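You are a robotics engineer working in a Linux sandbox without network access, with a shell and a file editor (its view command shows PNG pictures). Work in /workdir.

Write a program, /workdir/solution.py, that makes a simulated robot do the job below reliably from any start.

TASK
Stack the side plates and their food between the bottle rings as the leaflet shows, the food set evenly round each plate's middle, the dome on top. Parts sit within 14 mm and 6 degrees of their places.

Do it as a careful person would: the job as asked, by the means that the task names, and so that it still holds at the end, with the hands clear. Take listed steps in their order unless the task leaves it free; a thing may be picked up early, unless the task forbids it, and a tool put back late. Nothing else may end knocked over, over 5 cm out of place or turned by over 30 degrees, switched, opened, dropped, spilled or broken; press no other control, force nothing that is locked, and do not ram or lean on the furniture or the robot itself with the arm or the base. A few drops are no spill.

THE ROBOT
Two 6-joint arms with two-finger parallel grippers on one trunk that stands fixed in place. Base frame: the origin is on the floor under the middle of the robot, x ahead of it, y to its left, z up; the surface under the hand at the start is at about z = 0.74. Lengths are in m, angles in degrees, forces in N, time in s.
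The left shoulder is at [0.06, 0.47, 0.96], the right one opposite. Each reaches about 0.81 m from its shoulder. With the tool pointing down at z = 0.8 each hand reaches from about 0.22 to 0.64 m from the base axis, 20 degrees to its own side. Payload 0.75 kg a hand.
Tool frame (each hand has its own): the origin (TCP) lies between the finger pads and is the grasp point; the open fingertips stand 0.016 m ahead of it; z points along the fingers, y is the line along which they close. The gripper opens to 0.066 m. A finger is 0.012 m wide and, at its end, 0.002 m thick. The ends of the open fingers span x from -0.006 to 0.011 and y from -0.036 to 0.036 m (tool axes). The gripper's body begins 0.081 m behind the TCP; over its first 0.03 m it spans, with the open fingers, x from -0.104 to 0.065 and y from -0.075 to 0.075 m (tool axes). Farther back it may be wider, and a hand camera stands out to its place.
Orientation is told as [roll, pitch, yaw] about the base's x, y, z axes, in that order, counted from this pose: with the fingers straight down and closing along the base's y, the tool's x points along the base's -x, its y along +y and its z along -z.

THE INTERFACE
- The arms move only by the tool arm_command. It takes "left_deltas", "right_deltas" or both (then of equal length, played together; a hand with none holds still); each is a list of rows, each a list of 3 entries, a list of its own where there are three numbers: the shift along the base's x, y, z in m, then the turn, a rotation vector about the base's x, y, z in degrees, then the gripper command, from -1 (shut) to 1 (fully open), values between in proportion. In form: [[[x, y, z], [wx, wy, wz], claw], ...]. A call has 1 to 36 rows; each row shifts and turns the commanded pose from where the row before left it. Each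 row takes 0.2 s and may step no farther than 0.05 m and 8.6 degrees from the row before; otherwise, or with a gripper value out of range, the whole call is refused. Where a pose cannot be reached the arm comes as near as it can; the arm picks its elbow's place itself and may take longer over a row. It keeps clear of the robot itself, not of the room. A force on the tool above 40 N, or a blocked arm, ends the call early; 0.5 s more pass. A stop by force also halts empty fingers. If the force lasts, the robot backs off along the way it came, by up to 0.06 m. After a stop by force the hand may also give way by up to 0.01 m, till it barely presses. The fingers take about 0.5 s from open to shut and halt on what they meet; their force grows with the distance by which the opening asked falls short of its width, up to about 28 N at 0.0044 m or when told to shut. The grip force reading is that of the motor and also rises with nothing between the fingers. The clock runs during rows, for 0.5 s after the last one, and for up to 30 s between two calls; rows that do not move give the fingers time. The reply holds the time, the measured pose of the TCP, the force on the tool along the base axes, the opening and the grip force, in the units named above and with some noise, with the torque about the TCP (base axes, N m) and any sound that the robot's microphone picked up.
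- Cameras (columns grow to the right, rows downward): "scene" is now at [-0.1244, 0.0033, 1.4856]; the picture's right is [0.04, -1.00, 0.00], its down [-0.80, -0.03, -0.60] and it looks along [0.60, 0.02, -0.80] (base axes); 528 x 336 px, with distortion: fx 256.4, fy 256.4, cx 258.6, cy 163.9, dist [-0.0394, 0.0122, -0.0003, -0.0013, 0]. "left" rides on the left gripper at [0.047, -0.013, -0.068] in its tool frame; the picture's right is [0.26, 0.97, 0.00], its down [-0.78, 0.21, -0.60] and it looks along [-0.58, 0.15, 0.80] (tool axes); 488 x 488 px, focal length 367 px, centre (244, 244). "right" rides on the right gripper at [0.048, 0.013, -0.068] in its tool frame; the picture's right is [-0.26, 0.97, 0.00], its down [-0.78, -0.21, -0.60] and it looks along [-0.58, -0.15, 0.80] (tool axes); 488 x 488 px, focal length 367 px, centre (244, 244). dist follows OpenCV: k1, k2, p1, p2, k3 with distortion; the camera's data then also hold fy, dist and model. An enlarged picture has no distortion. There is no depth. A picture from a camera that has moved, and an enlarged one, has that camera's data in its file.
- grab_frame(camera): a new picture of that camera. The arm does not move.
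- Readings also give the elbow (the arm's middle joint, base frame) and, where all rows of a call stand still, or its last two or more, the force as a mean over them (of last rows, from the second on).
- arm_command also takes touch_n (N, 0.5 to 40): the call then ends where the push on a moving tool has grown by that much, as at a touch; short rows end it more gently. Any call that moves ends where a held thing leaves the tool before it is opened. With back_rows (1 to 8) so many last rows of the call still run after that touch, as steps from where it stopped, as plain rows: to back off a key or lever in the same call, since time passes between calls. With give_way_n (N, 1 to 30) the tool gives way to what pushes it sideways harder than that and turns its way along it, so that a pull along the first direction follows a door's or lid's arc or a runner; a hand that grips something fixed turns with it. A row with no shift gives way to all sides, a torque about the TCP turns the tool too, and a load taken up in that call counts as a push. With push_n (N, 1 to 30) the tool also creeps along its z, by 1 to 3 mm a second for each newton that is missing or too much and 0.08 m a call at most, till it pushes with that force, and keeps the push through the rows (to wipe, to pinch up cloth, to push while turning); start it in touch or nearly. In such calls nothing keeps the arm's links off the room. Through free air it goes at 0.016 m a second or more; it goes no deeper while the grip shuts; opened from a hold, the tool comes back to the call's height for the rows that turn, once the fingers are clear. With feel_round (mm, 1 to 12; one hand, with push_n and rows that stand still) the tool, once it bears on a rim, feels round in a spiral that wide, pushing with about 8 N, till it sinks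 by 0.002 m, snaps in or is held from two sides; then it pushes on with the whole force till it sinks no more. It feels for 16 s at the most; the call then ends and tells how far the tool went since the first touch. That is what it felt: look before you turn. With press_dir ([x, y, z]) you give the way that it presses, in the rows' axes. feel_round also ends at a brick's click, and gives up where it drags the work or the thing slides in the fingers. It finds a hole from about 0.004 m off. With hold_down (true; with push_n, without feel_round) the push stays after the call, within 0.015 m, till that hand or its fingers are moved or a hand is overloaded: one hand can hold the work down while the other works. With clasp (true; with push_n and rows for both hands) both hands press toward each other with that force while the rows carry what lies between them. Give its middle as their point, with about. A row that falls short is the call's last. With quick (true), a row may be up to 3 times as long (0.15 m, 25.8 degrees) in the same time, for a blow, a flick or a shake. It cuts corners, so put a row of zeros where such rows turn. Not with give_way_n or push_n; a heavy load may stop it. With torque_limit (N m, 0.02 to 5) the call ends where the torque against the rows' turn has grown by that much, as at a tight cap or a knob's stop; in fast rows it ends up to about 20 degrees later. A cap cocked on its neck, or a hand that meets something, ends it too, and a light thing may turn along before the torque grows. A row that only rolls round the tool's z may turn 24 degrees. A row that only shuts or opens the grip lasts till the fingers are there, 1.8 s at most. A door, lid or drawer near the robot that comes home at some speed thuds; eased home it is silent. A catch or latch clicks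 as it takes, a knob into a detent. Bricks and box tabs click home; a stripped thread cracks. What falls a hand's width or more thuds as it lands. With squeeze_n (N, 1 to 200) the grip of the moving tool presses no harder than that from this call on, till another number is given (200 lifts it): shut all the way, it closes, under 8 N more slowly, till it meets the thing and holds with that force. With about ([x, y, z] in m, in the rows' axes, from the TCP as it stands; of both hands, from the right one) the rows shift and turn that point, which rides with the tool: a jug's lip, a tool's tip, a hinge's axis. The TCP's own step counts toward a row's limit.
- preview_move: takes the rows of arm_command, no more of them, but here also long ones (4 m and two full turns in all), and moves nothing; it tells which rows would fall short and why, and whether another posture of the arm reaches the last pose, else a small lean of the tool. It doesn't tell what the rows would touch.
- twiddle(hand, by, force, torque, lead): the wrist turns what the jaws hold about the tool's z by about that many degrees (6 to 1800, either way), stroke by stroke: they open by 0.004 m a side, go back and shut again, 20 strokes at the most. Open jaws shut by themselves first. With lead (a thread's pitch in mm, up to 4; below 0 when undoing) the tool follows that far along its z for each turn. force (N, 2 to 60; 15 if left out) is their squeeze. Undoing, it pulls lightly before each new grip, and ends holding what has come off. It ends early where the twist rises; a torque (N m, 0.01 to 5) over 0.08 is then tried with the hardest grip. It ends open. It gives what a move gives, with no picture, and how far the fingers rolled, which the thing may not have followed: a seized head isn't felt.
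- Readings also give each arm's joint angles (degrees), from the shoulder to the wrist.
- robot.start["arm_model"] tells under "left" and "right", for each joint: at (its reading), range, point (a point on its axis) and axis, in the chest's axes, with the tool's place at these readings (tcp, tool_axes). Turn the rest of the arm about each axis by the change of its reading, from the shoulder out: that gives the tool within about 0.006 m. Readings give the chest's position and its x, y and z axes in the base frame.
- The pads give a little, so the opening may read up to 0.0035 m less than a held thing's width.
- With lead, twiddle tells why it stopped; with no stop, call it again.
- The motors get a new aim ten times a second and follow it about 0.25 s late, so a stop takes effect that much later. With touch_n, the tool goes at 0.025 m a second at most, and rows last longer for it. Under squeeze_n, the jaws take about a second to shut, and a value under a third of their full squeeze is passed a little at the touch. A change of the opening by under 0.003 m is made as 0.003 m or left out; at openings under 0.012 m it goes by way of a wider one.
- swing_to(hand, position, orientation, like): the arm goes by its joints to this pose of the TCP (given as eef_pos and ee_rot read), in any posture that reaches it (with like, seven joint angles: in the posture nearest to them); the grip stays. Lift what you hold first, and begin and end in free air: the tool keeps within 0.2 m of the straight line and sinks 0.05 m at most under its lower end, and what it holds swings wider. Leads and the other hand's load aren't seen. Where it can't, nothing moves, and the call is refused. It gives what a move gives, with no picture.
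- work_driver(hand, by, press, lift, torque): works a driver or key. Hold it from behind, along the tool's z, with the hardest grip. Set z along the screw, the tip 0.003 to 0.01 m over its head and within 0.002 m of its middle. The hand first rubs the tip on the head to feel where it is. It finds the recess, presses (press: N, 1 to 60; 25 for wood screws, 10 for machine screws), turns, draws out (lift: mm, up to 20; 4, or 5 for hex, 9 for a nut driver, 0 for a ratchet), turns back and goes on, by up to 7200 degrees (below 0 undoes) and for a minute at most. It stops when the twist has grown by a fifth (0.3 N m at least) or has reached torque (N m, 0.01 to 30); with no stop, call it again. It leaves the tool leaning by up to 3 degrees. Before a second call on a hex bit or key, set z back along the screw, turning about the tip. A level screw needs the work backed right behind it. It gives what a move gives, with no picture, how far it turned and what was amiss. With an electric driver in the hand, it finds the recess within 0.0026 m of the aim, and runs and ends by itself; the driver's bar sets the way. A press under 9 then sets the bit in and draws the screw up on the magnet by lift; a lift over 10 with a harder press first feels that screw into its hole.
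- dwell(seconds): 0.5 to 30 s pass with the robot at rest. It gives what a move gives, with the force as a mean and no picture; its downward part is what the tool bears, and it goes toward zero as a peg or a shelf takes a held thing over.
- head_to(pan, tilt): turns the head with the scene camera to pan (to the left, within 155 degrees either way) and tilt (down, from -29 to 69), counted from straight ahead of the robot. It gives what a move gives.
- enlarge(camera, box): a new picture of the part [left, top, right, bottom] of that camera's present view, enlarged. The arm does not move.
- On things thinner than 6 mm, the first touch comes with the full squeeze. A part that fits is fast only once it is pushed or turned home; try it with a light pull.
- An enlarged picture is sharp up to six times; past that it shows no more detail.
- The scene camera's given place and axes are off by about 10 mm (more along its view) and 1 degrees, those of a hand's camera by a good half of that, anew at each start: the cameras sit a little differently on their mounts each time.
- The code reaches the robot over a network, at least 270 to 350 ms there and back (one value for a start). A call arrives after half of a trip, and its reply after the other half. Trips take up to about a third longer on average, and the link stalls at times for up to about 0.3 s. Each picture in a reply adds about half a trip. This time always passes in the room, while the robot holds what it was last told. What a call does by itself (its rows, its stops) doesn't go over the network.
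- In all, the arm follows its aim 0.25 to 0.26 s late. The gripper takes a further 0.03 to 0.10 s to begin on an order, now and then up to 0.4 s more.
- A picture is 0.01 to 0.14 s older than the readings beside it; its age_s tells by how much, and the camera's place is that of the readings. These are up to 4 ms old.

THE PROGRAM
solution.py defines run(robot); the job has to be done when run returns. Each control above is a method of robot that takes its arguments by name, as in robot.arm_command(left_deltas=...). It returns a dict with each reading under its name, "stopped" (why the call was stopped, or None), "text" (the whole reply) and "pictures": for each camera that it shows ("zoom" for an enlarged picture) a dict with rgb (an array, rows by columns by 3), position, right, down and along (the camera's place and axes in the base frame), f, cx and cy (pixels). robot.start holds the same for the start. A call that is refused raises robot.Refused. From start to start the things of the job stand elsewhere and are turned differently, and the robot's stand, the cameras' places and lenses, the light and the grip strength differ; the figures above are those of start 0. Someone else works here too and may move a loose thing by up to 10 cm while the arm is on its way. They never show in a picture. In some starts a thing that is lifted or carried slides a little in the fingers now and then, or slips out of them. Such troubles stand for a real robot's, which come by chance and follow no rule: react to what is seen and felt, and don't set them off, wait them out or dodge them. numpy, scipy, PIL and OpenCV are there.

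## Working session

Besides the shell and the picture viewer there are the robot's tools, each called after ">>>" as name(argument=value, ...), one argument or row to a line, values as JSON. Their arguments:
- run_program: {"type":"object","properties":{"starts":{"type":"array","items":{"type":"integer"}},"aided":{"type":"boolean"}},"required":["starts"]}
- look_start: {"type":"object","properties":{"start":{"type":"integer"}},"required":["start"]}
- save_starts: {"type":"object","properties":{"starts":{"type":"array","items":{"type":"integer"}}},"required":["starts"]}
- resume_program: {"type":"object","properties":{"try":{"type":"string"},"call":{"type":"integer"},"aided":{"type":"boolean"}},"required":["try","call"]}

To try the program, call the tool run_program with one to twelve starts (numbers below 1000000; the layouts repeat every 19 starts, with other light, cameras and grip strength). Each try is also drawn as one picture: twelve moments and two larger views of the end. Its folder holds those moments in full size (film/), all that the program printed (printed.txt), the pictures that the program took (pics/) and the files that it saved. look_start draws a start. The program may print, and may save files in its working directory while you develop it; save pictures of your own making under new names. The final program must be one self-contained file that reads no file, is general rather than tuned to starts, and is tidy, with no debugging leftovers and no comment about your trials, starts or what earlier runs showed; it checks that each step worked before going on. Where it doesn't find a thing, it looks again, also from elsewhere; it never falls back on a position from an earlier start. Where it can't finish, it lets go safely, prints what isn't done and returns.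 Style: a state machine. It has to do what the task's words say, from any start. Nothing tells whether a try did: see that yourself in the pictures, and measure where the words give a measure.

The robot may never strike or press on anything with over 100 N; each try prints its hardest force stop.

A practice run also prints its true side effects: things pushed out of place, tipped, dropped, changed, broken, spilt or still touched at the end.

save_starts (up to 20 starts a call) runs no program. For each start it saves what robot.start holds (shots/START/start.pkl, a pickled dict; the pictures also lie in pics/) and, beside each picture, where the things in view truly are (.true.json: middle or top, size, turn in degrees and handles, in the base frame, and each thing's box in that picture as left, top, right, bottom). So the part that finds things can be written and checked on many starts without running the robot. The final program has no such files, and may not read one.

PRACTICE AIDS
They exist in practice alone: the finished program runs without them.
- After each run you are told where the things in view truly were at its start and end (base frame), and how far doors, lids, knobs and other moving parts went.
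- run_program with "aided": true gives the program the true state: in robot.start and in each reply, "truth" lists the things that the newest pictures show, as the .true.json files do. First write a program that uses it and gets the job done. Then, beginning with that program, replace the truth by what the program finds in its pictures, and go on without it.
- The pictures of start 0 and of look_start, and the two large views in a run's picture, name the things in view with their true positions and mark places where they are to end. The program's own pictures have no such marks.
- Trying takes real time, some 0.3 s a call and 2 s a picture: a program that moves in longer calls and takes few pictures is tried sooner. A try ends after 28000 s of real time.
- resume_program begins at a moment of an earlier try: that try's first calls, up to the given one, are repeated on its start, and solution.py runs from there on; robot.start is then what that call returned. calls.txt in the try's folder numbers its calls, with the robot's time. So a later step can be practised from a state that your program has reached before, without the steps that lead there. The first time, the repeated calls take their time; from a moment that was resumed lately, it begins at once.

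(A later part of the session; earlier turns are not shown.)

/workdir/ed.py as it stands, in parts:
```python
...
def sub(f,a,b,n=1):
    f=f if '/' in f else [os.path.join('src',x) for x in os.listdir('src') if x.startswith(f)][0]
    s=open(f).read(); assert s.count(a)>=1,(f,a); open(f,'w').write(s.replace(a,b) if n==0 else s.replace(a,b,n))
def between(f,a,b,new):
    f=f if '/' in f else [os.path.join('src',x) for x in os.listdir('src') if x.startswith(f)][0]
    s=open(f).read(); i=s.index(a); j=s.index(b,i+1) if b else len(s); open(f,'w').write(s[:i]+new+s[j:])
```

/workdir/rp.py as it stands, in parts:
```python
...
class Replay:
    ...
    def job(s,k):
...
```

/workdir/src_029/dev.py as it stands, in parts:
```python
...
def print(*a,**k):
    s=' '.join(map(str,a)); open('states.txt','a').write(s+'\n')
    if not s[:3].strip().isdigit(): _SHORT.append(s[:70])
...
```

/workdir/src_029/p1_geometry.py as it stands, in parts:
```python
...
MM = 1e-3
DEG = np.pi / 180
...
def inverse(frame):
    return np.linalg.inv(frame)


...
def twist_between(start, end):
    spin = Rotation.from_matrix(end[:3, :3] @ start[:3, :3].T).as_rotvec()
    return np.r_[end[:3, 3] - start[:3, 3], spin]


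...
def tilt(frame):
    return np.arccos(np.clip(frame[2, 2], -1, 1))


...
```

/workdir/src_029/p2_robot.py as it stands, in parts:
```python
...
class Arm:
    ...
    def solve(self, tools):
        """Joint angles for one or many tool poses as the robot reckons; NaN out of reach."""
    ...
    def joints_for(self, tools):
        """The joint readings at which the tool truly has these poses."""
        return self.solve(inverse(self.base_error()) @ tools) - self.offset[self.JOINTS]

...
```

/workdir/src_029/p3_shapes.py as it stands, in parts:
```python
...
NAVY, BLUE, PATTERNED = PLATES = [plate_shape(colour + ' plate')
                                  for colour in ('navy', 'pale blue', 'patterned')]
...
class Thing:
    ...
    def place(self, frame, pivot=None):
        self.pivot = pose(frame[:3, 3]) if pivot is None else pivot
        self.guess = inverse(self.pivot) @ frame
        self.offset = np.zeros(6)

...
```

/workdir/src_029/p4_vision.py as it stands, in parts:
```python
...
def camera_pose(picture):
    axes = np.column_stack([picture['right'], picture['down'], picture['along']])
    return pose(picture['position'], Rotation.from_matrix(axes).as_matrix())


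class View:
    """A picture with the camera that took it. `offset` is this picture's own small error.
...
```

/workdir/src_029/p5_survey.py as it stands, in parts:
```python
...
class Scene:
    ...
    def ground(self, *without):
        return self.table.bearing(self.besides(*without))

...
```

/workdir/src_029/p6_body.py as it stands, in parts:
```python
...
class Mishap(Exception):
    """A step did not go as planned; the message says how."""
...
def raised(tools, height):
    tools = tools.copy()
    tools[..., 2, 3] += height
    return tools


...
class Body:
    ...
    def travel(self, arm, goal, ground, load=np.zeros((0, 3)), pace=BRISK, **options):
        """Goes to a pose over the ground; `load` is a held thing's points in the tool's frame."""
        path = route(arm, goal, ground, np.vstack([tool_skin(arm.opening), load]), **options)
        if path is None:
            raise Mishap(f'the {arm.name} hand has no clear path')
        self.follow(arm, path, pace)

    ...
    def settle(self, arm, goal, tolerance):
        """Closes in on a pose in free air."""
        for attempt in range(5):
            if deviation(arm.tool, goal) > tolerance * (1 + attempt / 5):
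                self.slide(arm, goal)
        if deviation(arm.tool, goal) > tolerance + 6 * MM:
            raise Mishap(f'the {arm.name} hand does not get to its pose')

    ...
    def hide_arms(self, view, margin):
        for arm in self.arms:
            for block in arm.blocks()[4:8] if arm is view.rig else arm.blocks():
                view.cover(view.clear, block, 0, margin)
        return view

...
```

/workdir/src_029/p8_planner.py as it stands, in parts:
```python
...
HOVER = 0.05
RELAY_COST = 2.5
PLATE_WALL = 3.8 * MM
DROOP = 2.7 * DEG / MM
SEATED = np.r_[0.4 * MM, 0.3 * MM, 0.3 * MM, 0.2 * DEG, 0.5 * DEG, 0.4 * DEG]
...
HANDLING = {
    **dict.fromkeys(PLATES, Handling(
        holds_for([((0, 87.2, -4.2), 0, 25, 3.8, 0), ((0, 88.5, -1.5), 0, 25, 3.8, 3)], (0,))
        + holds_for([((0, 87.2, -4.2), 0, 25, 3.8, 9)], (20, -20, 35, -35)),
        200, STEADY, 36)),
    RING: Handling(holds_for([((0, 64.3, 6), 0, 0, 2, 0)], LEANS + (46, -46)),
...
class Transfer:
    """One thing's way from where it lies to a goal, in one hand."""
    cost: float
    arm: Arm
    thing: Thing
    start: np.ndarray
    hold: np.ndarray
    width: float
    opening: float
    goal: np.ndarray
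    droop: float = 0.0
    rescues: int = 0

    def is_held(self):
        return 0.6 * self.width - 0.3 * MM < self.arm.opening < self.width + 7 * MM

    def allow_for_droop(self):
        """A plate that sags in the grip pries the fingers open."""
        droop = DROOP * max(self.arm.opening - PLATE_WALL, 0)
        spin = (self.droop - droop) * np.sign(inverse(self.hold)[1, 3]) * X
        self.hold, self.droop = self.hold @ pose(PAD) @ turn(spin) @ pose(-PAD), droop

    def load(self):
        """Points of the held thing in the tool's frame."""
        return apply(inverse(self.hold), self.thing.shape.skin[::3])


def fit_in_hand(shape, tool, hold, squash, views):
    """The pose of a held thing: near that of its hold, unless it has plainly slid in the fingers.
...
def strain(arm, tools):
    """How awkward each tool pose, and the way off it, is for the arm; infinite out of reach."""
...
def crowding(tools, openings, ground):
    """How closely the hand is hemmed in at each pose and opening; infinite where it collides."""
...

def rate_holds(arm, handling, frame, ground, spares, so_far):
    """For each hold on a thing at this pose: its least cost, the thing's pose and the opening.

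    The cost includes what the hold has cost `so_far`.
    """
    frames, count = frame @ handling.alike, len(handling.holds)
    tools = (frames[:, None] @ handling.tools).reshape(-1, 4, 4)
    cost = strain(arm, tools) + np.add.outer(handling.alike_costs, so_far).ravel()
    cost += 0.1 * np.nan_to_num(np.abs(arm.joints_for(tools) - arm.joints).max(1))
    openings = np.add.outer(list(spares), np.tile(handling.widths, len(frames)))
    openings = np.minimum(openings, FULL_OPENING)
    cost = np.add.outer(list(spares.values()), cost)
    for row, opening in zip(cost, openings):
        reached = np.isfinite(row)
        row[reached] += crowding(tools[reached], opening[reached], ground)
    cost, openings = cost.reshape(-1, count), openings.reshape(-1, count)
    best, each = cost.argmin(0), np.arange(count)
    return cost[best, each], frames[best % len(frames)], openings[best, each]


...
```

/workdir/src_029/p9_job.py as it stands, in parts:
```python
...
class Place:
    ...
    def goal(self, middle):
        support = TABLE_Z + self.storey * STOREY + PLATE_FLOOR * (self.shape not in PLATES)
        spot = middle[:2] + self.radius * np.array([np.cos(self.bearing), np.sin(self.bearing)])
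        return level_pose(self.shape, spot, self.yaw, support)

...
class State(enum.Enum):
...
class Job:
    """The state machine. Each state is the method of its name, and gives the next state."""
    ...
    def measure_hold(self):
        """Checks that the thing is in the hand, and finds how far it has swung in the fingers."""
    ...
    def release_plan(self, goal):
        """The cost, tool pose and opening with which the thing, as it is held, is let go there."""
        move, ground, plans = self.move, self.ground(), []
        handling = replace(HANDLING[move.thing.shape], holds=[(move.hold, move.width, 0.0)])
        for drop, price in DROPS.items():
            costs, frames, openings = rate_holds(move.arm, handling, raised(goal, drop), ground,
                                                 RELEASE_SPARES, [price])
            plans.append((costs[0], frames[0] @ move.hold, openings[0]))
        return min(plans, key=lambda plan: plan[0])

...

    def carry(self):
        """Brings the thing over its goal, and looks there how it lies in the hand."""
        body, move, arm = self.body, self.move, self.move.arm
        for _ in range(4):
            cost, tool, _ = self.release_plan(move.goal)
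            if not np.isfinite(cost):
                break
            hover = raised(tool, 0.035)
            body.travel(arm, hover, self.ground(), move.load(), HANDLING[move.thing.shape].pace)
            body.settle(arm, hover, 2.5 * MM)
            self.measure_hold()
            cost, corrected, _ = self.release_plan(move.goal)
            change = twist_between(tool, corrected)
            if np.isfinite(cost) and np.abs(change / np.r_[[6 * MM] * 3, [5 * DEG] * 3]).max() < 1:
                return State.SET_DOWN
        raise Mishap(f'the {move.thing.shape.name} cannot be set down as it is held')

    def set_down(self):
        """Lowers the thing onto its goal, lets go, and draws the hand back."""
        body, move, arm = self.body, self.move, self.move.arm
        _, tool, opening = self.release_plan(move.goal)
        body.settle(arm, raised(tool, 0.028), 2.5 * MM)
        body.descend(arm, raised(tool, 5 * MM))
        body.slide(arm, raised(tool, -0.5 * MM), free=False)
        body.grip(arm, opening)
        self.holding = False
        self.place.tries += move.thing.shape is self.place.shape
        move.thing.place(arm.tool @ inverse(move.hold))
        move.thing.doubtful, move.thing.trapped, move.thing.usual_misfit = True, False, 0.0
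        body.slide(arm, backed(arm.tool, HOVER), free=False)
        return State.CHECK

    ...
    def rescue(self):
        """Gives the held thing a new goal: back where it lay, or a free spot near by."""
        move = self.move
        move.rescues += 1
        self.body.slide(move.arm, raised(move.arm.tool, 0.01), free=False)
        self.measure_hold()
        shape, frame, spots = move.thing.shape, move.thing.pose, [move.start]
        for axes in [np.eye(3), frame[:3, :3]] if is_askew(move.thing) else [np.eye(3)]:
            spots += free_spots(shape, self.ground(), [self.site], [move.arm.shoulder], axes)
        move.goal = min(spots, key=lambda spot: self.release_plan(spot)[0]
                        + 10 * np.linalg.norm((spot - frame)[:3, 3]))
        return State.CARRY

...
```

```bash
cd /workdir && cat src/dev.py build.sh rp.py ed.py
```

```text
# ================================================================ DEV OVERLAY (not part of the program)
import pickle,time as _time,traceback,zlib
np.set_printoptions(precision=1,suppress=True,linewidth=200)
_NAMES={'navy':NAVY,'pale blue':BLUE,'patterned':PATTERNED,'ring':RING,'dome':DOME,'apple':APPLE,'brownie':BROWNIE,'pepper':PEPPER,'board':BOARD}
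def _shape(name):
    for k,v in _NAMES.items():
        if k in name: return v
class _Log:
    def __init__(s,r): s.r=r; s.start=r.start; s.Refused=r.Refused; s.replies=[s.strip(r.start,'start',{})]; s.truth=r.start.get('truth') or []; s.last=r.start
    def strip(s,rep,name,kw):
        d={k:v for k,v in rep.items() if k not in('pictures','arm_model')}; d['call']=name; d['kw']=kw
        d['pictures']={c:{k:v for k,v in p.items() if k!='rgb'} for c,p in (rep.get('pictures') or {}).items()}
        return d
    def __getattr__(s,name):
        def f(**kw):
            rep=getattr(s.r,name)(**kw); s.replies.append(s.strip(rep,name,kw))
            for p in (rep.get('pictures') or {}).values(): p['n']=len(s.replies)
            if rep.get('truth'): s.truth=rep['truth']
            if 'time' in rep and 'left_width' in rep: s.last=rep
            return rep
        return f
def _err(log,t):
    c=[u for u in log.truth if _shape(u['name']) is t.shape]
    if not c: return t.shape.name[:4]+' -'
    u=min(c,key=lambda u:np.linalg.norm(u['centre']-t.centre)); e=(t.centre-u['centre'])/MM
    y=wrapped(heading(t.pose)-u['yaw']*DEG,2*np.pi/t.shape.symmetry)/DEG if t.shape.symmetry else 0
    return '%s(%.0f %.0f %.0f y%.0f t%.0f/%d)'%(t.shape.name[:4],*e,y,tilt(t.pose)/DEG,u['tilt'])
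def _snap(j,name,tables):
    b=j.body; T=j.scene.things; m=j.move; tb=j.scene.table
    if tb is not None and id(tb) not in tables: tables[id(tb)]=zlib.compress(tb.grown[0].tobytes()); j.keep.append(tb)
    return copy.deepcopy(dict(state=name,call=len(b.robot.replies),arms=[vars(a) for a in b.arms],head=b.head.offset,calibrated=b.calibrated,
        overview=b.overview and b.overview['n'],things=[(t.shape.name,t.pose) for t in T],flags=[(t.doubtful,t.seen_close,t.usual_misfit,t.trapped) for t in T],place=j.place and j.places.index(j.place),table=tb and id(tb),site=j.site,holding=j.holding,
        places=[(p.tries,p.filled) for p in j.places],truth=b.robot.truth,
        move=m and {**vars(m),'arm':b.arms.index(m.arm),'thing':T.index(m.thing) if m.thing in T else (m.thing.shape.name,m.thing.pose)}))
def _far(log,j,t):
    def e(t):
        c=[u['centre']-t.centre for u in log.truth if _shape(u['name']) is t.shape]
        return min(c,key=np.linalg.norm) if c else None
    E=[x for x in map(e,j.scene.things) if x is not None]; x=e(t)
    return x is not None and 5*MM<np.linalg.norm(x-np.median(E,axis=0))
ONLY=None; DROP={}; DOUBT=0; UNTIL=None; TIP=0
def _inject(j,rng):
    m=j.move; a=m.arm; key=next((k for k in DROP if k in m.thing.shape.name),None)
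    if key is None or is_toppled(m.thing) or j.dropped.count(key)>=DROP[key][0] or rng.random()>DROP[key][1]: return
    j.dropped.append(key); c,tool,_=j.release_plan(m.goal)
    path=route(a,raised(tool,.035),j.ground(),np.vstack([tool_skin(a.opening),m.load()])); n=int(rng.uniform(*DROP[key][2][:2])*41)+9
    if len(DROP[key][2])>2:
        d=np.linalg.norm((path@inverse(m.hold))[:,:2,3]-j.site,axis=1); near=np.nonzero(d<rng.uniform(*DROP[key][2][:2]))[0]
        if not len(near) or near[0]<12 or (key=='ring' and j.place.storey==0): j.dropped.pop(); return
        n=near[0]+1
    j.body.follow(a,path[:n],HANDLING[m.thing.shape].pace)
    if m.thing.shape in FOOD and rng.random()<TIP:
        f=a.tool@inverse(m.hold); j.body.slide(a,raised(a.tool,.045),STEADY)
        for ang in (100,85,70,60,50)[rng.integers(3):]:
            ax=f[:3,:3]@(-X if m.thing.shape is APPLE else [X,Y,-X,-Y][rng.integers(4)]); L=line(a.tool,nudged(a.tool,np.r_[0,0,0,ax*ang*DEG])); q=a.joints_for(L)
            if within_limits(a,q) and np.abs(np.diff(q,axis=0)).max()<35*DEG and j.ground().gap(apply(L,tool_skin(.066)),.01).min()>0: j.body.follow(a,L,STEADY); break
    if m.thing.shape in (DOME,RING) and rng.random()<TIP:
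        f=a.tool@inverse(m.hold); j.body.slide(a,raised(a.tool,.05),STEADY); done=False
        for ang in ((105,98,92) if m.thing.shape is DOME else (88,80)):
            for q4 in rng.permutation(4):
                ax=f[:3,:3]@[X,Y,-X,-Y][q4]; g=nudged(a.tool,np.r_[0,0,0,ax*ang*DEG]); g[2,3]=TABLE_Z+.11
                while j.ground().gap(apply(g,np.vstack([tool_skin(.066),m.load()])),.01)<.01 and g[2,3]<.93: g[2,3]+=.01
                P=None if done or g[2,3]>.92 or not within_limits(a,a.joints_for(backed(g,.09))) else route(a,g,j.ground(),np.vstack([tool_skin(a.opening),m.load()]))
                if P is not None: j.body.follow(a,P,STEADY); done=True
    j.body.grip(a,FULL_OPENING); j.body.slide(a,backed(a.tool,.03)); j.body.grip(a,0)
    raise Mishap('INJECTED drop at %s'%(a.tool[:3,3]*100).round())
import builtins
_SHORT=[]
def print(*a,**k):
    s=' '.join(map(str,a)); open('states.txt','a').write(s+'\n')
    if not s[:3].strip().isdigit(): _SHORT.append(s[:70])
def run(robot):
    log=_Log(robot); j=Job(log); j.places=ONLY or j.places; j.keep=[]; j.dropped=[]; j.seen=0; rng=np.random.default_rng(int(robot.start['pictures']['scene']['rgb'].sum())); snaps=[]; tables={}; t0=_time.time()
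    def save(): pickle.dump(dict(replies=log.replies,snaps=snaps,tables=tables),open('log.pkl','wb'))
    def wrap(name):
        f=getattr(j,name)
        def g():
            snaps.append(_snap(j,name,tables)); k=len(snaps)-1; n0=len(log.replies); c0=_time.process_time(); m0=j.move
            if name=='inspect': d0=min(j.scene.doubtful(),key=lambda t:(t.shape in FOOD,t.centre[2])); e0=_err(log,d0)
            try:
                if name=='carry': _inject(j,rng)
                if name=='survey' and DOUBT and j.moves>j.seen:
                    j.seen=j.moves
                    for t in j.scene.things:
                        if t.shape is not BOARD and reach_toward(t,j.site)<.08 and rng.random()<DOUBT: t.doubtful=True
                st=f()
                if name=='decide' and UNTIL and j.place and j.places.index(j.place)>=UNTIL: j.move=None; return State.FINISH
                return st
            finally:
                m=j.move or m0; s='%3d c%-3d %-8s'%(k,n0-1,name)
                if name=='inspect':
                    s+=' %s -> %s s%.2f %s'%(e0,_err(log,d0),d0.score,'' if d0 in j.scene.things else 'REMOVED')
                elif name in('calibrate','survey','search'):
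                    s+=' '.join(_err(log,t) for t in j.scene.of(NAVY))+' n=%d '%len(j.scene.things)+' '.join('?'*int(t.doubtful)+_err(log,t) for t in j.scene.things if name=='calibrate' and t.shape not in FOOD or t.doubtful or _far(log,j,t))
                    if name=='calibrate':
                        for a in j.body.arms: s+='\n   %s %s'%(a.name,a.offset/np.r_[[DEG]*6,[MM]*3,[DEG]*3,[MM]*3,[DEG]*3])
                        s+='\n   head %s'%(j.body.head.offset/np.r_[[MM]*3,[DEG]*3])
                elif name=='decide':
                    if j.move: s+=' %s %s cost %.1f w%.0f/%.0f to %s'%(m.arm.name,m.thing.shape.name,m.cost,m.width/MM,m.opening/MM,(m.goal[:3,3]*100).round(1))+' tilt %.0f>%.0f'%(tilt(m.start)/DEG,tilt(m.goal)/DEG)
                elif m:
                    s+=' %s open %.1f'%(_err(log,m.thing),m.arm.opening/MM)+(' s%.2f'%m.thing.score if name in('approach','check') else '')
                    if name in('set_down','check'):
                        s+=' goal-err '+_err(log,Thing(m.thing.shape,m.goal))
                    if name in('grip','set_down','lift','carry'): s+=' F%s'%np.array(log.last[m.arm.name+'_ft_force']).round()
                print(s,'[%.0fs]'%(_time.process_time()-c0),flush=True)
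                if name in('survey','calibrate','recover'): save()
        setattr(j,name,g)
    for st in State:
        if st is not State.DONE: wrap(st.name.lower())
    try: j.run()
    except Exception: print(traceback.format_exc()); _SHORT.append(traceback.format_exc()[-300:])
    save(); print('moves',j.moves,'mishaps',j.mishaps,'calls',len(log.replies),'sim',log.last.get('time'),'real %.0f'%(_time.time()-t0))
    builtins.print(' | '.join(_SHORT[-9:]))
#!/bin/bash
cd /workdir; cat src/p*.py > solution.py; [ -n "$1" ] && { cat src/dev.py; echo "$2"; } >> solution.py; python3 -c "compile(open('solution.py').read(),'s','exec')"; wc -l solution.py
"offline replay of a logged state"
from lib import *
import zlib
SH={s.name:s for s in PLATES+FOOD+[RING,DOME,BOARD]}
class Replay:
    class Refused(Exception): pass
    def __init__(s,d):
        s.d=d if '/' in d else glob.glob(f'/workdir/runs/{d}')[0]; L=pickle.load(open(s.d+'/log.pkl','rb')); s.replies,s.snaps,s.tables=L['replies'],L['snaps'],L['tables']; s.i=1; s.start=s.get(0)
    def get(s,i):
        if not hasattr(s,'files'):
            F=sorted(glob.glob(s.d+'/pics/*.png'),key=lambda f:int(os.path.basename(f).split('_')[0]))[3:]
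            s.files=dict(zip([k for k,r in enumerate(s.replies) if k and r['pictures']],F))
        r=dict(s.replies[i]); r['pictures']={c:{**p,'n':i+1,'rgb':cv2.imread(s.files[i] if i else f"{s.d}/pics/000_{c}.png")[...,::-1]} for c,p in r['pictures'].items()}
        if r.get('truth'): s.truth=r['truth']
        return r
    def pic(s,name):
        while s.replies[s.i]['call']!=name:
            if 'left_width' in s.replies[s.i]: s.body.read(s.replies[s.i])
            s.i+=1
        s.i+=1; return s.get(s.i-1)
    def grab_frame(s,**k): return s.pic('grab_frame')
    def enlarge(s,**k): return s.pic('enlarge')
    def arm_command(s,**k):
        if s.i<len(s.replies) and s.replies[s.i]['call'] in('arm_command','head_to','swing_to'): s.i+=1
        return next(r for r in s.replies[:s.i][::-1] if 'left_width' in r)
    head_to=swing_to=arm_command
    def job(s,k):
        n=copy.deepcopy(s.snaps[k]); j=Job(s); b=s.body=j.body; s.i=n['call']; s.truth=n['truth']
        for a,v in zip(b.arms,n['arms']): vars(a).update(v)
        b.head.offset=n['head']; b.calibrated=n['calibrated']
        if n['overview']: b.overview=s.get(n['overview']-1)['pictures']['zoom']
        T=j.scene.things=[Thing(SH[a],p) for a,p in n['things']]
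        for t,f in zip(T,n.get('flags',[])): t.doubtful,t.seen_close,t.usual_misfit,t.trapped=(*f,False)[:4]
        if n.get('place') is not None: j.place=j.places[n['place']]
        if n['table']: j.scene.table=Ground(np.frombuffer(zlib.decompress(s.tables[n['table']]),np.float32).reshape(MAP_SHAPE).clip(trunk_heights()))
        j.site,j.holding=n['site'],n['holding']
        for p,(a,f) in zip(j.places,n['places']): p.tries,p.filled=a,f
        m=n['move']
        if m: j.move=Transfer(**{**{k:v for k,v in m.items() if k in Transfer.__dataclass_fields__},'arm':b.arms[m['arm']],'thing':T[m['thing']] if isinstance(m['thing'],int) else Thing(SH[m['thing'][0]],m['thing'][1])})
        return j
    def err(s,t):
        c=[u for u in s.truth if shape_of(u['name']) is t.shape]
        if not c: return None
        u=min(c,key=lambda u:np.linalg.norm(u['centre']-t.centre))
        return np.r_[(t.centre-u['centre'])/MM,wrapped(heading(t.pose)-u['yaw']*DEG,2*np.pi/t.shape.symmetry)/DEG if t.shape.symmetry else 0,tilt(t.pose)/DEG,u['tilt']].round(1)
import os; os.chdir('/workdir')
def sub(f,a,b,n=1):
    f=f if '/' in f else [os.path.join('src',x) for x in os.listdir('src') if x.startswith(f)][0]
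    s=open(f).read(); assert s.count(a)>=1,(f,a); open(f,'w').write(s.replace(a,b) if n==0 else s.replace(a,b,n))
def between(f,a,b,new):
    f=f if '/' in f else [os.path.join('src',x) for x in os.listdir('src') if x.startswith(f)][0]
    s=open(f).read(); i=s.index(a); j=s.index(b,i+1) if b else len(s); open(f,'w').write(s[:i]+new+s[j:])
```

```bash
cd /workdir && ./build.sh dev 'UNTIL=1'
```

```text
2615 solution.py
```

>>> run_program(
  starts=[247],
  aided=true,
)

```text
start 247: the program ran to its end; ended at 259 s after 100 calls; force stops 0; side effects: none; picture: runs/030_start247/film.png
truly, at the start (base frame, m): navy side plate middle [0.574, -0.143, 0.75], turned -88.0 degrees; pale blue side plate middle [0.58, 0.109, 0.75], turned -91.0 degrees; patterned side plate middle [0.69, -0.382, 0.75], turned -89.0 degrees; bottle ring middle [0.46, 0.328, 0.77], turned -84.0 degrees; bottle ring middle [0.372, 0.134, 0.77], turned -93.0 degrees; bottle dome middle [0.447, -0.439, 0.792], turned 107.0 degrees; apple piece middle [0.407, -0.063, 0.764], turned -94.0 degrees; apple piece middle [0.351, -0.065, 0.764], turned -94.0 degrees; apple piece middle [0.412, -0.148, 0.764], turned -88.0 degrees; brownie middle [0.299, -0.131, 0.758], turned 86.0 degrees; brownie middle [0.433, -0.294, 0.76], turned -157.0 degrees; mini pepper middle [0.354, -0.215, 0.761], turned 5.0 degrees; mini pepper middle [0.311, -0.295, 0.752], turned 112.0 degrees; snack board middle [0.381, -0.154, 0.745], turned -88.0 degrees
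truly, at the end (base frame, m): navy side plate middle [0.536, -0.607, 0.75], turned 171.0 degrees; pale blue side plate middle [0.58, 0.109, 0.75], turned -91.0 degrees; patterned side plate middle [0.69, -0.382, 0.75], turned -89.0 degrees; bottle ring middle [0.46, 0.328, 0.77], turned -84.0 degrees; bottle ring middle [0.372, 0.134, 0.77], turned -93.0 degrees; bottle dome middle [0.447, -0.439, 0.792], turned 107.0 degrees; apple piece middle [0.407, -0.063, 0.764], turned -94.0 degrees; apple piece middle [0.351, -0.065, 0.764], turned -94.0 degrees; apple piece middle [0.412, -0.148, 0.764], turned -88.0 degrees; brownie middle [0.299, -0.131, 0.758], turned 86.0 degrees; brownie middle [0.433, -0.294, 0.76], turned -157.0 degrees; mini pepper middle [0.354, -0.215, 0.761], turned 5.0 degrees; mini pepper middle [0.311, -0.295, 0.752], turned 112.0 degrees
The stack is complete. | moves 2 mishaps 0 calls 101 sim 256.6 real 171
```

```bash
cd /workdir && ./build.sh && cat runs/030_start247/states.txt && cat > t_247.py <<'E'
from rp import *
import json
np.set_printoptions(precision=1,suppress=True,linewidth=200)
r=Replay('030_start247')
k=[i for i,s in enumerate(r.snaps) if s['state']=='carry'][0]
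j=r.job(k); m=j.move; arm=m.arm
R='runs/029_start247/pics/'
def pic(n):
    d=json.load(open(R+n+'.json')); d['rgb']=cv2.imread(R+n+'.png')[...,::-1]; return d
h0=m.hold.copy()
print('goal',m.goal[:3,3]*1000,'hold',h0[:3,3]*1000)
for a,b in [(105,106),(111,112),(115,116),(118,119),(122,123),(125,126),(131,132),(138,139)]:
    p=pic('%d_right'%a); arm.joints=arm.solve(camera_pose(p)@inverse(arm.mount))
    arm.opening=.004
    views=[j.body.hide_arms(View(p,arm,arm.joints),3),j.body.hide_arms(View(pic('%d_zoom'%b),j.body.head),3)]
    if a==105:
        t=arm.tool; print('tool',t[:3,3]*1000)
    f=fit_in_hand(NAVY,arm.tool,m.hold,1,views); m.thing.place(f); m.hold=inverse(f)@arm.tool
    tw=twist_between(inverse(h0),inverse(m.hold))
    c,tool,op=j.release_plan(m.goal)
    print(a,'joints',arm.joints/DEG,'plate',f[:3,3]*1000,'tilt %.1f'%(tilt(f)/DEG),'slide',tw[3:]/DEG,'cost %.2f'%c,'change',twist_between(raised(arm.tool,-.035),tool)/np.r_[[MM]*3,[DEG]*3])
E
python3 t_247.py
```

```text
2499 solution.py
  0 c0   start    [0s]
  1 c6   calibratenavy(-1 1 -0 y0 t0/0) n=14 pale(-1 3 0 y0 t0/0) navy(-1 1 -0 y0 t0/0) patt(0 1 -0 y0 t0/0) bott(-0 4 -0 y-0 t0/0) bott(-1 3 -0 y-1 t0/0) dome(-1 0 -0 y-0 t0/0) boar -
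   left [-0.5 -0.2 -0.3  1.2  0.5 -1.7  1.4  3.8  0.2 -0.   0.5 -0.1 -0.  -1.9  7.6  0.3  0.5  0.1]
   right [-1.   0.5 -0.5  3.   1.5 -2.5  2.2 -1.   1.6  0.1 -0.2 -0.1  2.1  4.8 -4.  -0.2  0.3 -0.3]
   head [-13.1  -7.2   2.7  -0.3  -0.3   0.2] [24s]
  2 c63  decide   right navy plate cost 2.7 w4/20 to [ 53.7 -61.1  75. ] tilt 0>0 [0s]
  3 c63  approach navy(-1 0 0 y0 t0/0) open 66.1 s0.84 [1s]
  4 c71  grip     navy(0 5 0 y0 t0/0) open 4.1 F[0. 1. 1.] [0s]
  5 c78  lift     navy(2 7 -1 y0 t3/3) open 4.7 F[  5.   6. -10.] [0s]
  6 c81  carry    navy(3 -3 -3 y0 t2/2) open 4.7 F[19.  2. -8.] [0s]
  7 c85  set_down navy(1 -3 1 y0 t0/0) open 15.8 goal-err navy(1 -4 0 y0 t0/0) F[-1. -1. -6.] [0s]
  8 c92  check    navy(-1 1 0 y0 t0/0) open 66.1 s0.84 goal-err navy(1 -4 0 y0 t0/0) [0s]
  9 c95  survey  navy(-1 1 0 y0 t0/0) n=14  [1s]
 10 c100 decide   [0s]
The stack is complete.
 11 c100 finish   [0s]
moves 2 mishaps 0 calls 101 sim 256.6 real 171
goal [ 537. -611.  750.] hold [ 3.6 95.2 12.2]
tool [ 477.7 -123.7  781.4]
105 joints [ 48.7  43.4  82.3 -33.4  44.1 -10. ] plate [ 569.7 -146.2  762.3] tilt 3.9 slide [-1.6  0.8  0.5] cost 1.62 change [  96.1 -398.8   16.2   -4.    -1.8  -98.7]
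111 joints [  6.4  16.4 134.4 -59.7  32.4  35.5] plate [ 414.8 -625.6  781. ] tilt 1.7 slide [-3.3  1.5  1.2] cost 2.23 change [187.7  11.2   1.7  -1.3   1.1 -39.8]
115 joints [  5.5  13.2 140.5 -69.2  28.6  35. ] plate [ 412.1 -625.1  784. ] tilt 1.5 slide [-4.4  1.3  1.2] cost 2.39 change [204.8  16.2  -1.3  -1.4  -0.5 -49.3]
118 joints [  8.4  17.1 133.7 -60.8  35.5  37. ] plate [ 416.3 -623.3  786. ] tilt 0.5 slide [-4.9  1.1  1.3] cost 2.46 change [186.7   8.7  -1.9  -0.6  -0.  -40.3]
122 joints [  6.2  13.3 141.  -72.2  29.4  38.3] plate [ 412.9 -624.9  777. ] tilt 5.9 slide [-10.4   0.3   1.4] cost 2.41 change [ 69.6 -82.9  -2.   -3.2  -5.5  70.2]
125 joints [  6.2  10.8 141.  -68.7  30.2  33.9] plate [ 413.7 -624.8  788.2] tilt 5.9 slide [-10.4   0.5   1.4] cost 2.40 change [ 69.2 -82.9 -13.1  -3.   -5.5  70. ]
131 joints [ 49.3  34.8 101.5 -57.8  42.4  19. ] plate [ 549.5 -233.6  784.6] tilt 0.9 slide [-10.6   0.9   1.4] cost 2.37 change [ -19.9 -427.1   -0.2    0.8   -0.5   29.9]
138 joints [ 12.7  25.7 120.7  81.7  20.8 153.3] plate [ 553.  -234.4  791.1] tilt 4.0 slide [-6.8  0.9  1.1] cost 2.27 change [ -46.7 -315.5    0.8   -1.7    3.7  -40.7]
```

```bash
cd /workdir && sed -i 's/^h0=m.hold.copy()/h0=m.hold.copy(); m.goal=m.goal.copy(); m.goal[:2,3]=[.413,-.625]/' t_247.py && cat >> t_247.py <<'E'
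    if a in (111,115,118,122):
        H=replace(HANDLING[NAVY],holds=[(m.hold,m.width,0.0)]); fr=m.goal@H.alike; tools=fr@m.hold
        s=strain(arm,tools); cr=crowding(tools,np.full(36,m.width+.012),j.ground()); d=.1*np.nan_to_num(np.abs(arm.joints_for(tools)-arm.joints).max(1))
        o=np.argsort(s+cr+d)[:5]
        for i in o: print('     yaw',i*10,'strain %.3f crowd %.2f move %.3f'%(s[i],cr[i],d[i]))
E
python3 t_247.py; sed -n 1,400p src/p5* | grep -n "class Ground" -A62
```

```text
goal [ 413. -625.  750.] hold [ 3.6 95.2 12.2]
tool [ 477.7 -123.7  781.4]
105 joints [ 48.7  43.4  82.3 -33.4  44.1 -10. ] plate [ 569.7 -146.2  762.3] tilt 3.9 slide [-1.6  0.8  0.5] cost 1.42 change [  20.4 -457.2   16.2   -5.    -0.4 -138.7]
111 joints [  6.4  16.4 134.4 -59.7  32.4  35.5] plate [ 414.8 -625.6  781. ] tilt 1.7 slide [-3.3  1.5  1.2] cost 1.57 change [111.6 -47.8   1.7  -0.9   1.6 -79.8]
     yaw 300 strain 1.463 crowd 0.00 move 0.112
     yaw 290 strain 1.779 crowd 0.00 move 0.125
     yaw 280 strain 2.315 crowd 0.00 move 0.136
     yaw 40 strain 1.899 crowd 1.40 move 0.084
     yaw 270 strain 3.217 crowd 0.40 move 0.146
115 joints [  5.5  13.2 140.5 -69.2  28.6  35. ] plate [ 412.1 -625.1  784. ] tilt 1.5 slide [-4.4  1.3  1.2] cost 2.12 change [134.8 -58.4  -1.3  -1.6   0.1 -99.3]
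     yaw 290 strain 1.987 crowd 0.00 move 0.138
     yaw 300 strain 1.603 crowd 0.40 move 0.125
     yaw 280 strain 2.677 crowd 0.00 move 0.150
     yaw 40 strain 1.921 crowd 1.40 move 0.071
     yaw 30 strain 1.494 crowd inf move 0.035
118 joints [  8.4  17.1 133.7 -60.8  35.5  37. ] plate [ 416.3 -623.3  786. ] tilt 0.5 slide [-4.9  1.1  1.3] cost 2.18 change [110.3 -50.4  -1.9  -0.6   0.2 -80.3]
     yaw 300 strain 1.669 crowd 0.40 move 0.114
     yaw 290 strain 2.086 crowd 0.00 move 0.127
     yaw 280 strain 2.861 crowd 0.00 move 0.139
     yaw 40 strain 1.926 crowd 1.40 move 0.086
     yaw 30 strain 1.513 crowd inf move 0.047
122 joints [  6.2  13.3 141.  -72.2  29.4  38.3] plate [ 412.9 -624.9  777. ] tilt 5.9 slide [-10.4   0.3   1.4] cost 3.16 change [129.6 -42.5  -2.   -6.2   2.3 -89.7]
     yaw 300 strain 2.624 crowd 0.40 move 0.138
     yaw 40 strain 2.225 crowd 1.40 move 0.074
     yaw 290 strain 3.966 crowd 0.00 move 0.154
     yaw 0 strain 1.603 crowd inf move 0.042
     yaw 30 strain 1.858 crowd inf move 0.045
125 joints [  6.2  10.8 141.  -68.7  30.2  33.9] plate [ 413.7 -624.8  788.2] tilt 5.9 slide [-10.4   0.5   1.4] cost 3.15 change [129.3 -42.3 -13.1  -6.2   2.1 -89.9]
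131 joints [ 49.3  34.8 101.5 -57.8  42.4  19. ] plate [ 549.5 -233.6  784.6] tilt 0.9 slide [-10.6   0.9   1.4] cost 3.11 change [  39.6 -386.4   -0.2   -0.4   -1.  -130.1]
138 joints [ 12.7  25.7 120.7  81.7  20.8 153.3] plate [ 553.  -234.4  791.1] tilt 4.0 slide [-6.8  0.9  1.1] cost 2.14 change [  14.  -273.4    0.8   -4.7   -3.3  159.2]
30:class Ground:
31-    """A map of how high the robot's trunk, the table and whatever stands on it reach."""
32-
33-    def __init__(self, heights):
34-        self.grown = {0: heights}
35-
36-    @staticmethod
37-    def cells(points):
38-        """The index of each point's cell in the flattened map."""
39-        row, column = (((points[..., axis] - MAP_CORNER[axis]) / CELL).astype(np.int32)
40-                       .clip(0, MAP_SHAPE[axis] - 1) for axis in (0, 1))
41-        return row * MAP_SHAPE[1] + column
42-
43-    def bearing(self, things):
44-        heights = self.grown[0].copy()
45-        for thing in things:
46-            skin = thing.skin()
47-            np.maximum.at(heights.reshape(-1), self.cells(skin), skin[:, 2])
48-        return Ground(cv2.morphologyEx(heights, cv2.MORPH_CLOSE, np.ones((2, 2), np.uint8)))
49-
50-    def height(self, points, margin=0):
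51-        """The greatest height within `margin` of each point."""
52-        cells = round(margin / CELL)
53-        if cells not in self.grown:
54-            disc = cv2.getStructuringElement(cv2.MORPH_ELLIPSE, (2 * cells + 1,) * 2)
55-            self.grown[cells] = cv2.dilate(self.grown[0], disc)
56-        return self.grown[cells].take(self.cells(points))
57-
58-    def on_table(self, points):
59-        under = self.height(points)
60-        return (FLOOR < under) & (under < WALL) & (points[..., 0] > TRUNK_CORNER[0])
61-
62-    def blanketed(self):
63-        """The ground with room left for any of the things to stand anywhere."""
64-        return Ground(np.maximum(self.grown[0], np.float32(TABLE_Z + 2 * DOME.rest)))
65-
66-    def gap(self, points, margin):
67-        return (points[..., 2] - self.height(points, margin)).min(-1, initial=np.inf)
68-
69-    def landings(self, shape, axes, places):
70-        """The places, at the heights where a thing with these axes meets the ground there."""
71-        skin = shape.skin[::len(shape.skin) // (40 if shape in FOOD else 150)] @ axes.T
72-        under = self.height(places[:, None] + skin * [0.85, 0.85, 0], 0 if shape in FOOD else CELL)
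73-        return np.c_[places[:, :2], (under - skin[:, 2]).max(1)]
74-
75-    def supports(self, shape, frame):
76-        """The heights on which a level thing might lie here, the likeliest first."""
77-        under = self.height(apply(frame, shape.skin[::7]))
78-        heights = []
79-        shares = [50, 20, 80] if shape in FOOD else [99, 50]
80-        for z in np.percentile(under, shares, method='nearest'):
81-            if FLOOR < z < WALL and all(abs(z - other) > 3 * MM for other in heights):
82-                heights.append(z)
83-        return heights or [TABLE_Z]
84-
85-
86-def top_view(pictures, head, cell=1.25 * MM):
87-    """Joins pictures of the scene camera into one that looks straight down from its place."""
88-    position = np.asarray(pictures[0]['position'])
89-    near, far, side = 0.14, 1.1, 1.05
90-    size = round((far - near) / cell), round(2 * side / cell)
91-    view = View({'rgb': np.zeros(size + (3,), np.uint8), 'f': (position[2] - TABLE_Z) / cell,
92-                 'cx': (side - position[1]) / cell, 'cy': (far - position[0]) / cell,
```

```bash
cd /workdir && python3 - <<'E'
from ed import *
sub('p8',"RELAY_COST = 2.5\n","RELAY_COST = 2.5\nLOW_INERTIA, HIGH_INERTIA = 0.1, 2.0\n")
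sub('p8',"    droop: float = 0.0\n    rescues","    droop: float = 0.0\n    inertia: float = LOW_INERTIA\n    rescues")
sub('p8',"def rate_holds(arm, handling, frame, ground, spares, so_far):","def rate_holds(arm, handling, frame, ground, spares, so_far, inertia=LOW_INERTIA):")
sub('p8',"    The cost includes what the hold has cost `so_far`.\n","    The cost includes what the hold has cost `so_far`, and `inertia` for each radian of the way.\n")
sub('p8',"    cost += 0.1 * np.nan_to_num(","    cost += inertia * np.nan_to_num(")
sub('p9',"RELEASE_SPARES, [price])","RELEASE_SPARES, [price], move.inertia)")
between('p9',"    def carry(self):","    def set_down(self):",'''    def carry(self):
        """Brings the thing over its goal, and looks there how it lies in the hand.

        A thing that keeps sliding is better set down soon, and set right afterwards.
        """
        body, move, arm = self.body, self.move, self.move.arm
        for leeway in (1, 3, 5):
            cost, tool, _ = self.release_plan(move.goal)
            if not np.isfinite(cost):
                break
            hover = raised(tool, 0.035)
            body.travel(arm, hover, self.ground(), move.load(), HANDLING[move.thing.shape].pace)
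            body.settle(arm, hover, 2.5 * MM)
            self.measure_hold()
            move.inertia = HIGH_INERTIA
            cost, corrected, _ = self.release_plan(move.goal)
            change = twist_between(tool, corrected) / np.r_[[6 * MM] * 3, [5 * DEG] * 3]
            if np.isfinite(cost) and np.abs(change).max() < leeway:
                return State.SET_DOWN
        raise Mishap(f'the {move.thing.shape.name} cannot be set down as it is held')

''')
sub('p9',"        move.rescues += 1\n","        move.rescues += 1\n        move.inertia = HIGH_INERTIA\n")
E
diff -r src src_029; cat > v/fail_overlay.txt <<'E'
_carry=Job.carry
def _fcarry(j):
    st=_carry(j); key=j.move.thing.shape.name
    if key not in j.dropped and not j.move.rescues and np.linalg.norm(j.move.goal[:2,3]-j.site)<.05:
        j.dropped.append(key); raise Mishap('FORCED')
    return st
Job.carry=_fcarry
E
./build.sh dev "$(cat v/fail_overlay.txt)"
```

```text
diff -r src/p8_planner.py src_029/p8_planner.py
11d10
< LOW_INERTIA, HIGH_INERTIA = 0.1, 2.0
120d118
<     inertia: float = LOW_INERTIA
183c181
< def rate_holds(arm, handling, frame, ground, spares, so_far, inertia=LOW_INERTIA):
---
> def rate_holds(arm, handling, frame, ground, spares, so_far):
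186c184
<     The cost includes what the hold has cost `so_far`, and `inertia` for each radian of the way.
---
>     The cost includes what the hold has cost `so_far`.
191c189
<     cost += inertia * np.nan_to_num(np.abs(arm.joints_for(tools) - arm.joints).max(1))
---
>     cost += 0.1 * np.nan_to_num(np.abs(arm.joints_for(tools) - arm.joints).max(1))
diff -r src/p9_job.py src_029/p9_job.py
168c168
<                                                  RELEASE_SPARES, [price], move.inertia)
---
>                                                  RELEASE_SPARES, [price])
409,412c409
<         """Brings the thing over its goal, and looks there how it lies in the hand.
< 
<         A thing that keeps sliding is better set down soon, and set right afterwards.
<         """
---
>         """Brings the thing over its goal, and looks there how it lies in the hand."""
414c411
<         for leeway in (1, 3, 5):
---
>         for _ in range(4):
422d418
<             move.inertia = HIGH_INERTIA
424,425c420,421
<             change = twist_between(tool, corrected) / np.r_[[6 * MM] * 3, [5 * DEG] * 3]
<             if np.isfinite(cost) and np.abs(change).max() < leeway:
---
>             change = twist_between(tool, corrected)
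>             if np.isfinite(cost) and np.abs(change / np.r_[[6 * MM] * 3, [5 * DEG] * 3]).max() < 1:
472d467
<         move.inertia = HIGH_INERTIA
2628 solution.py
```

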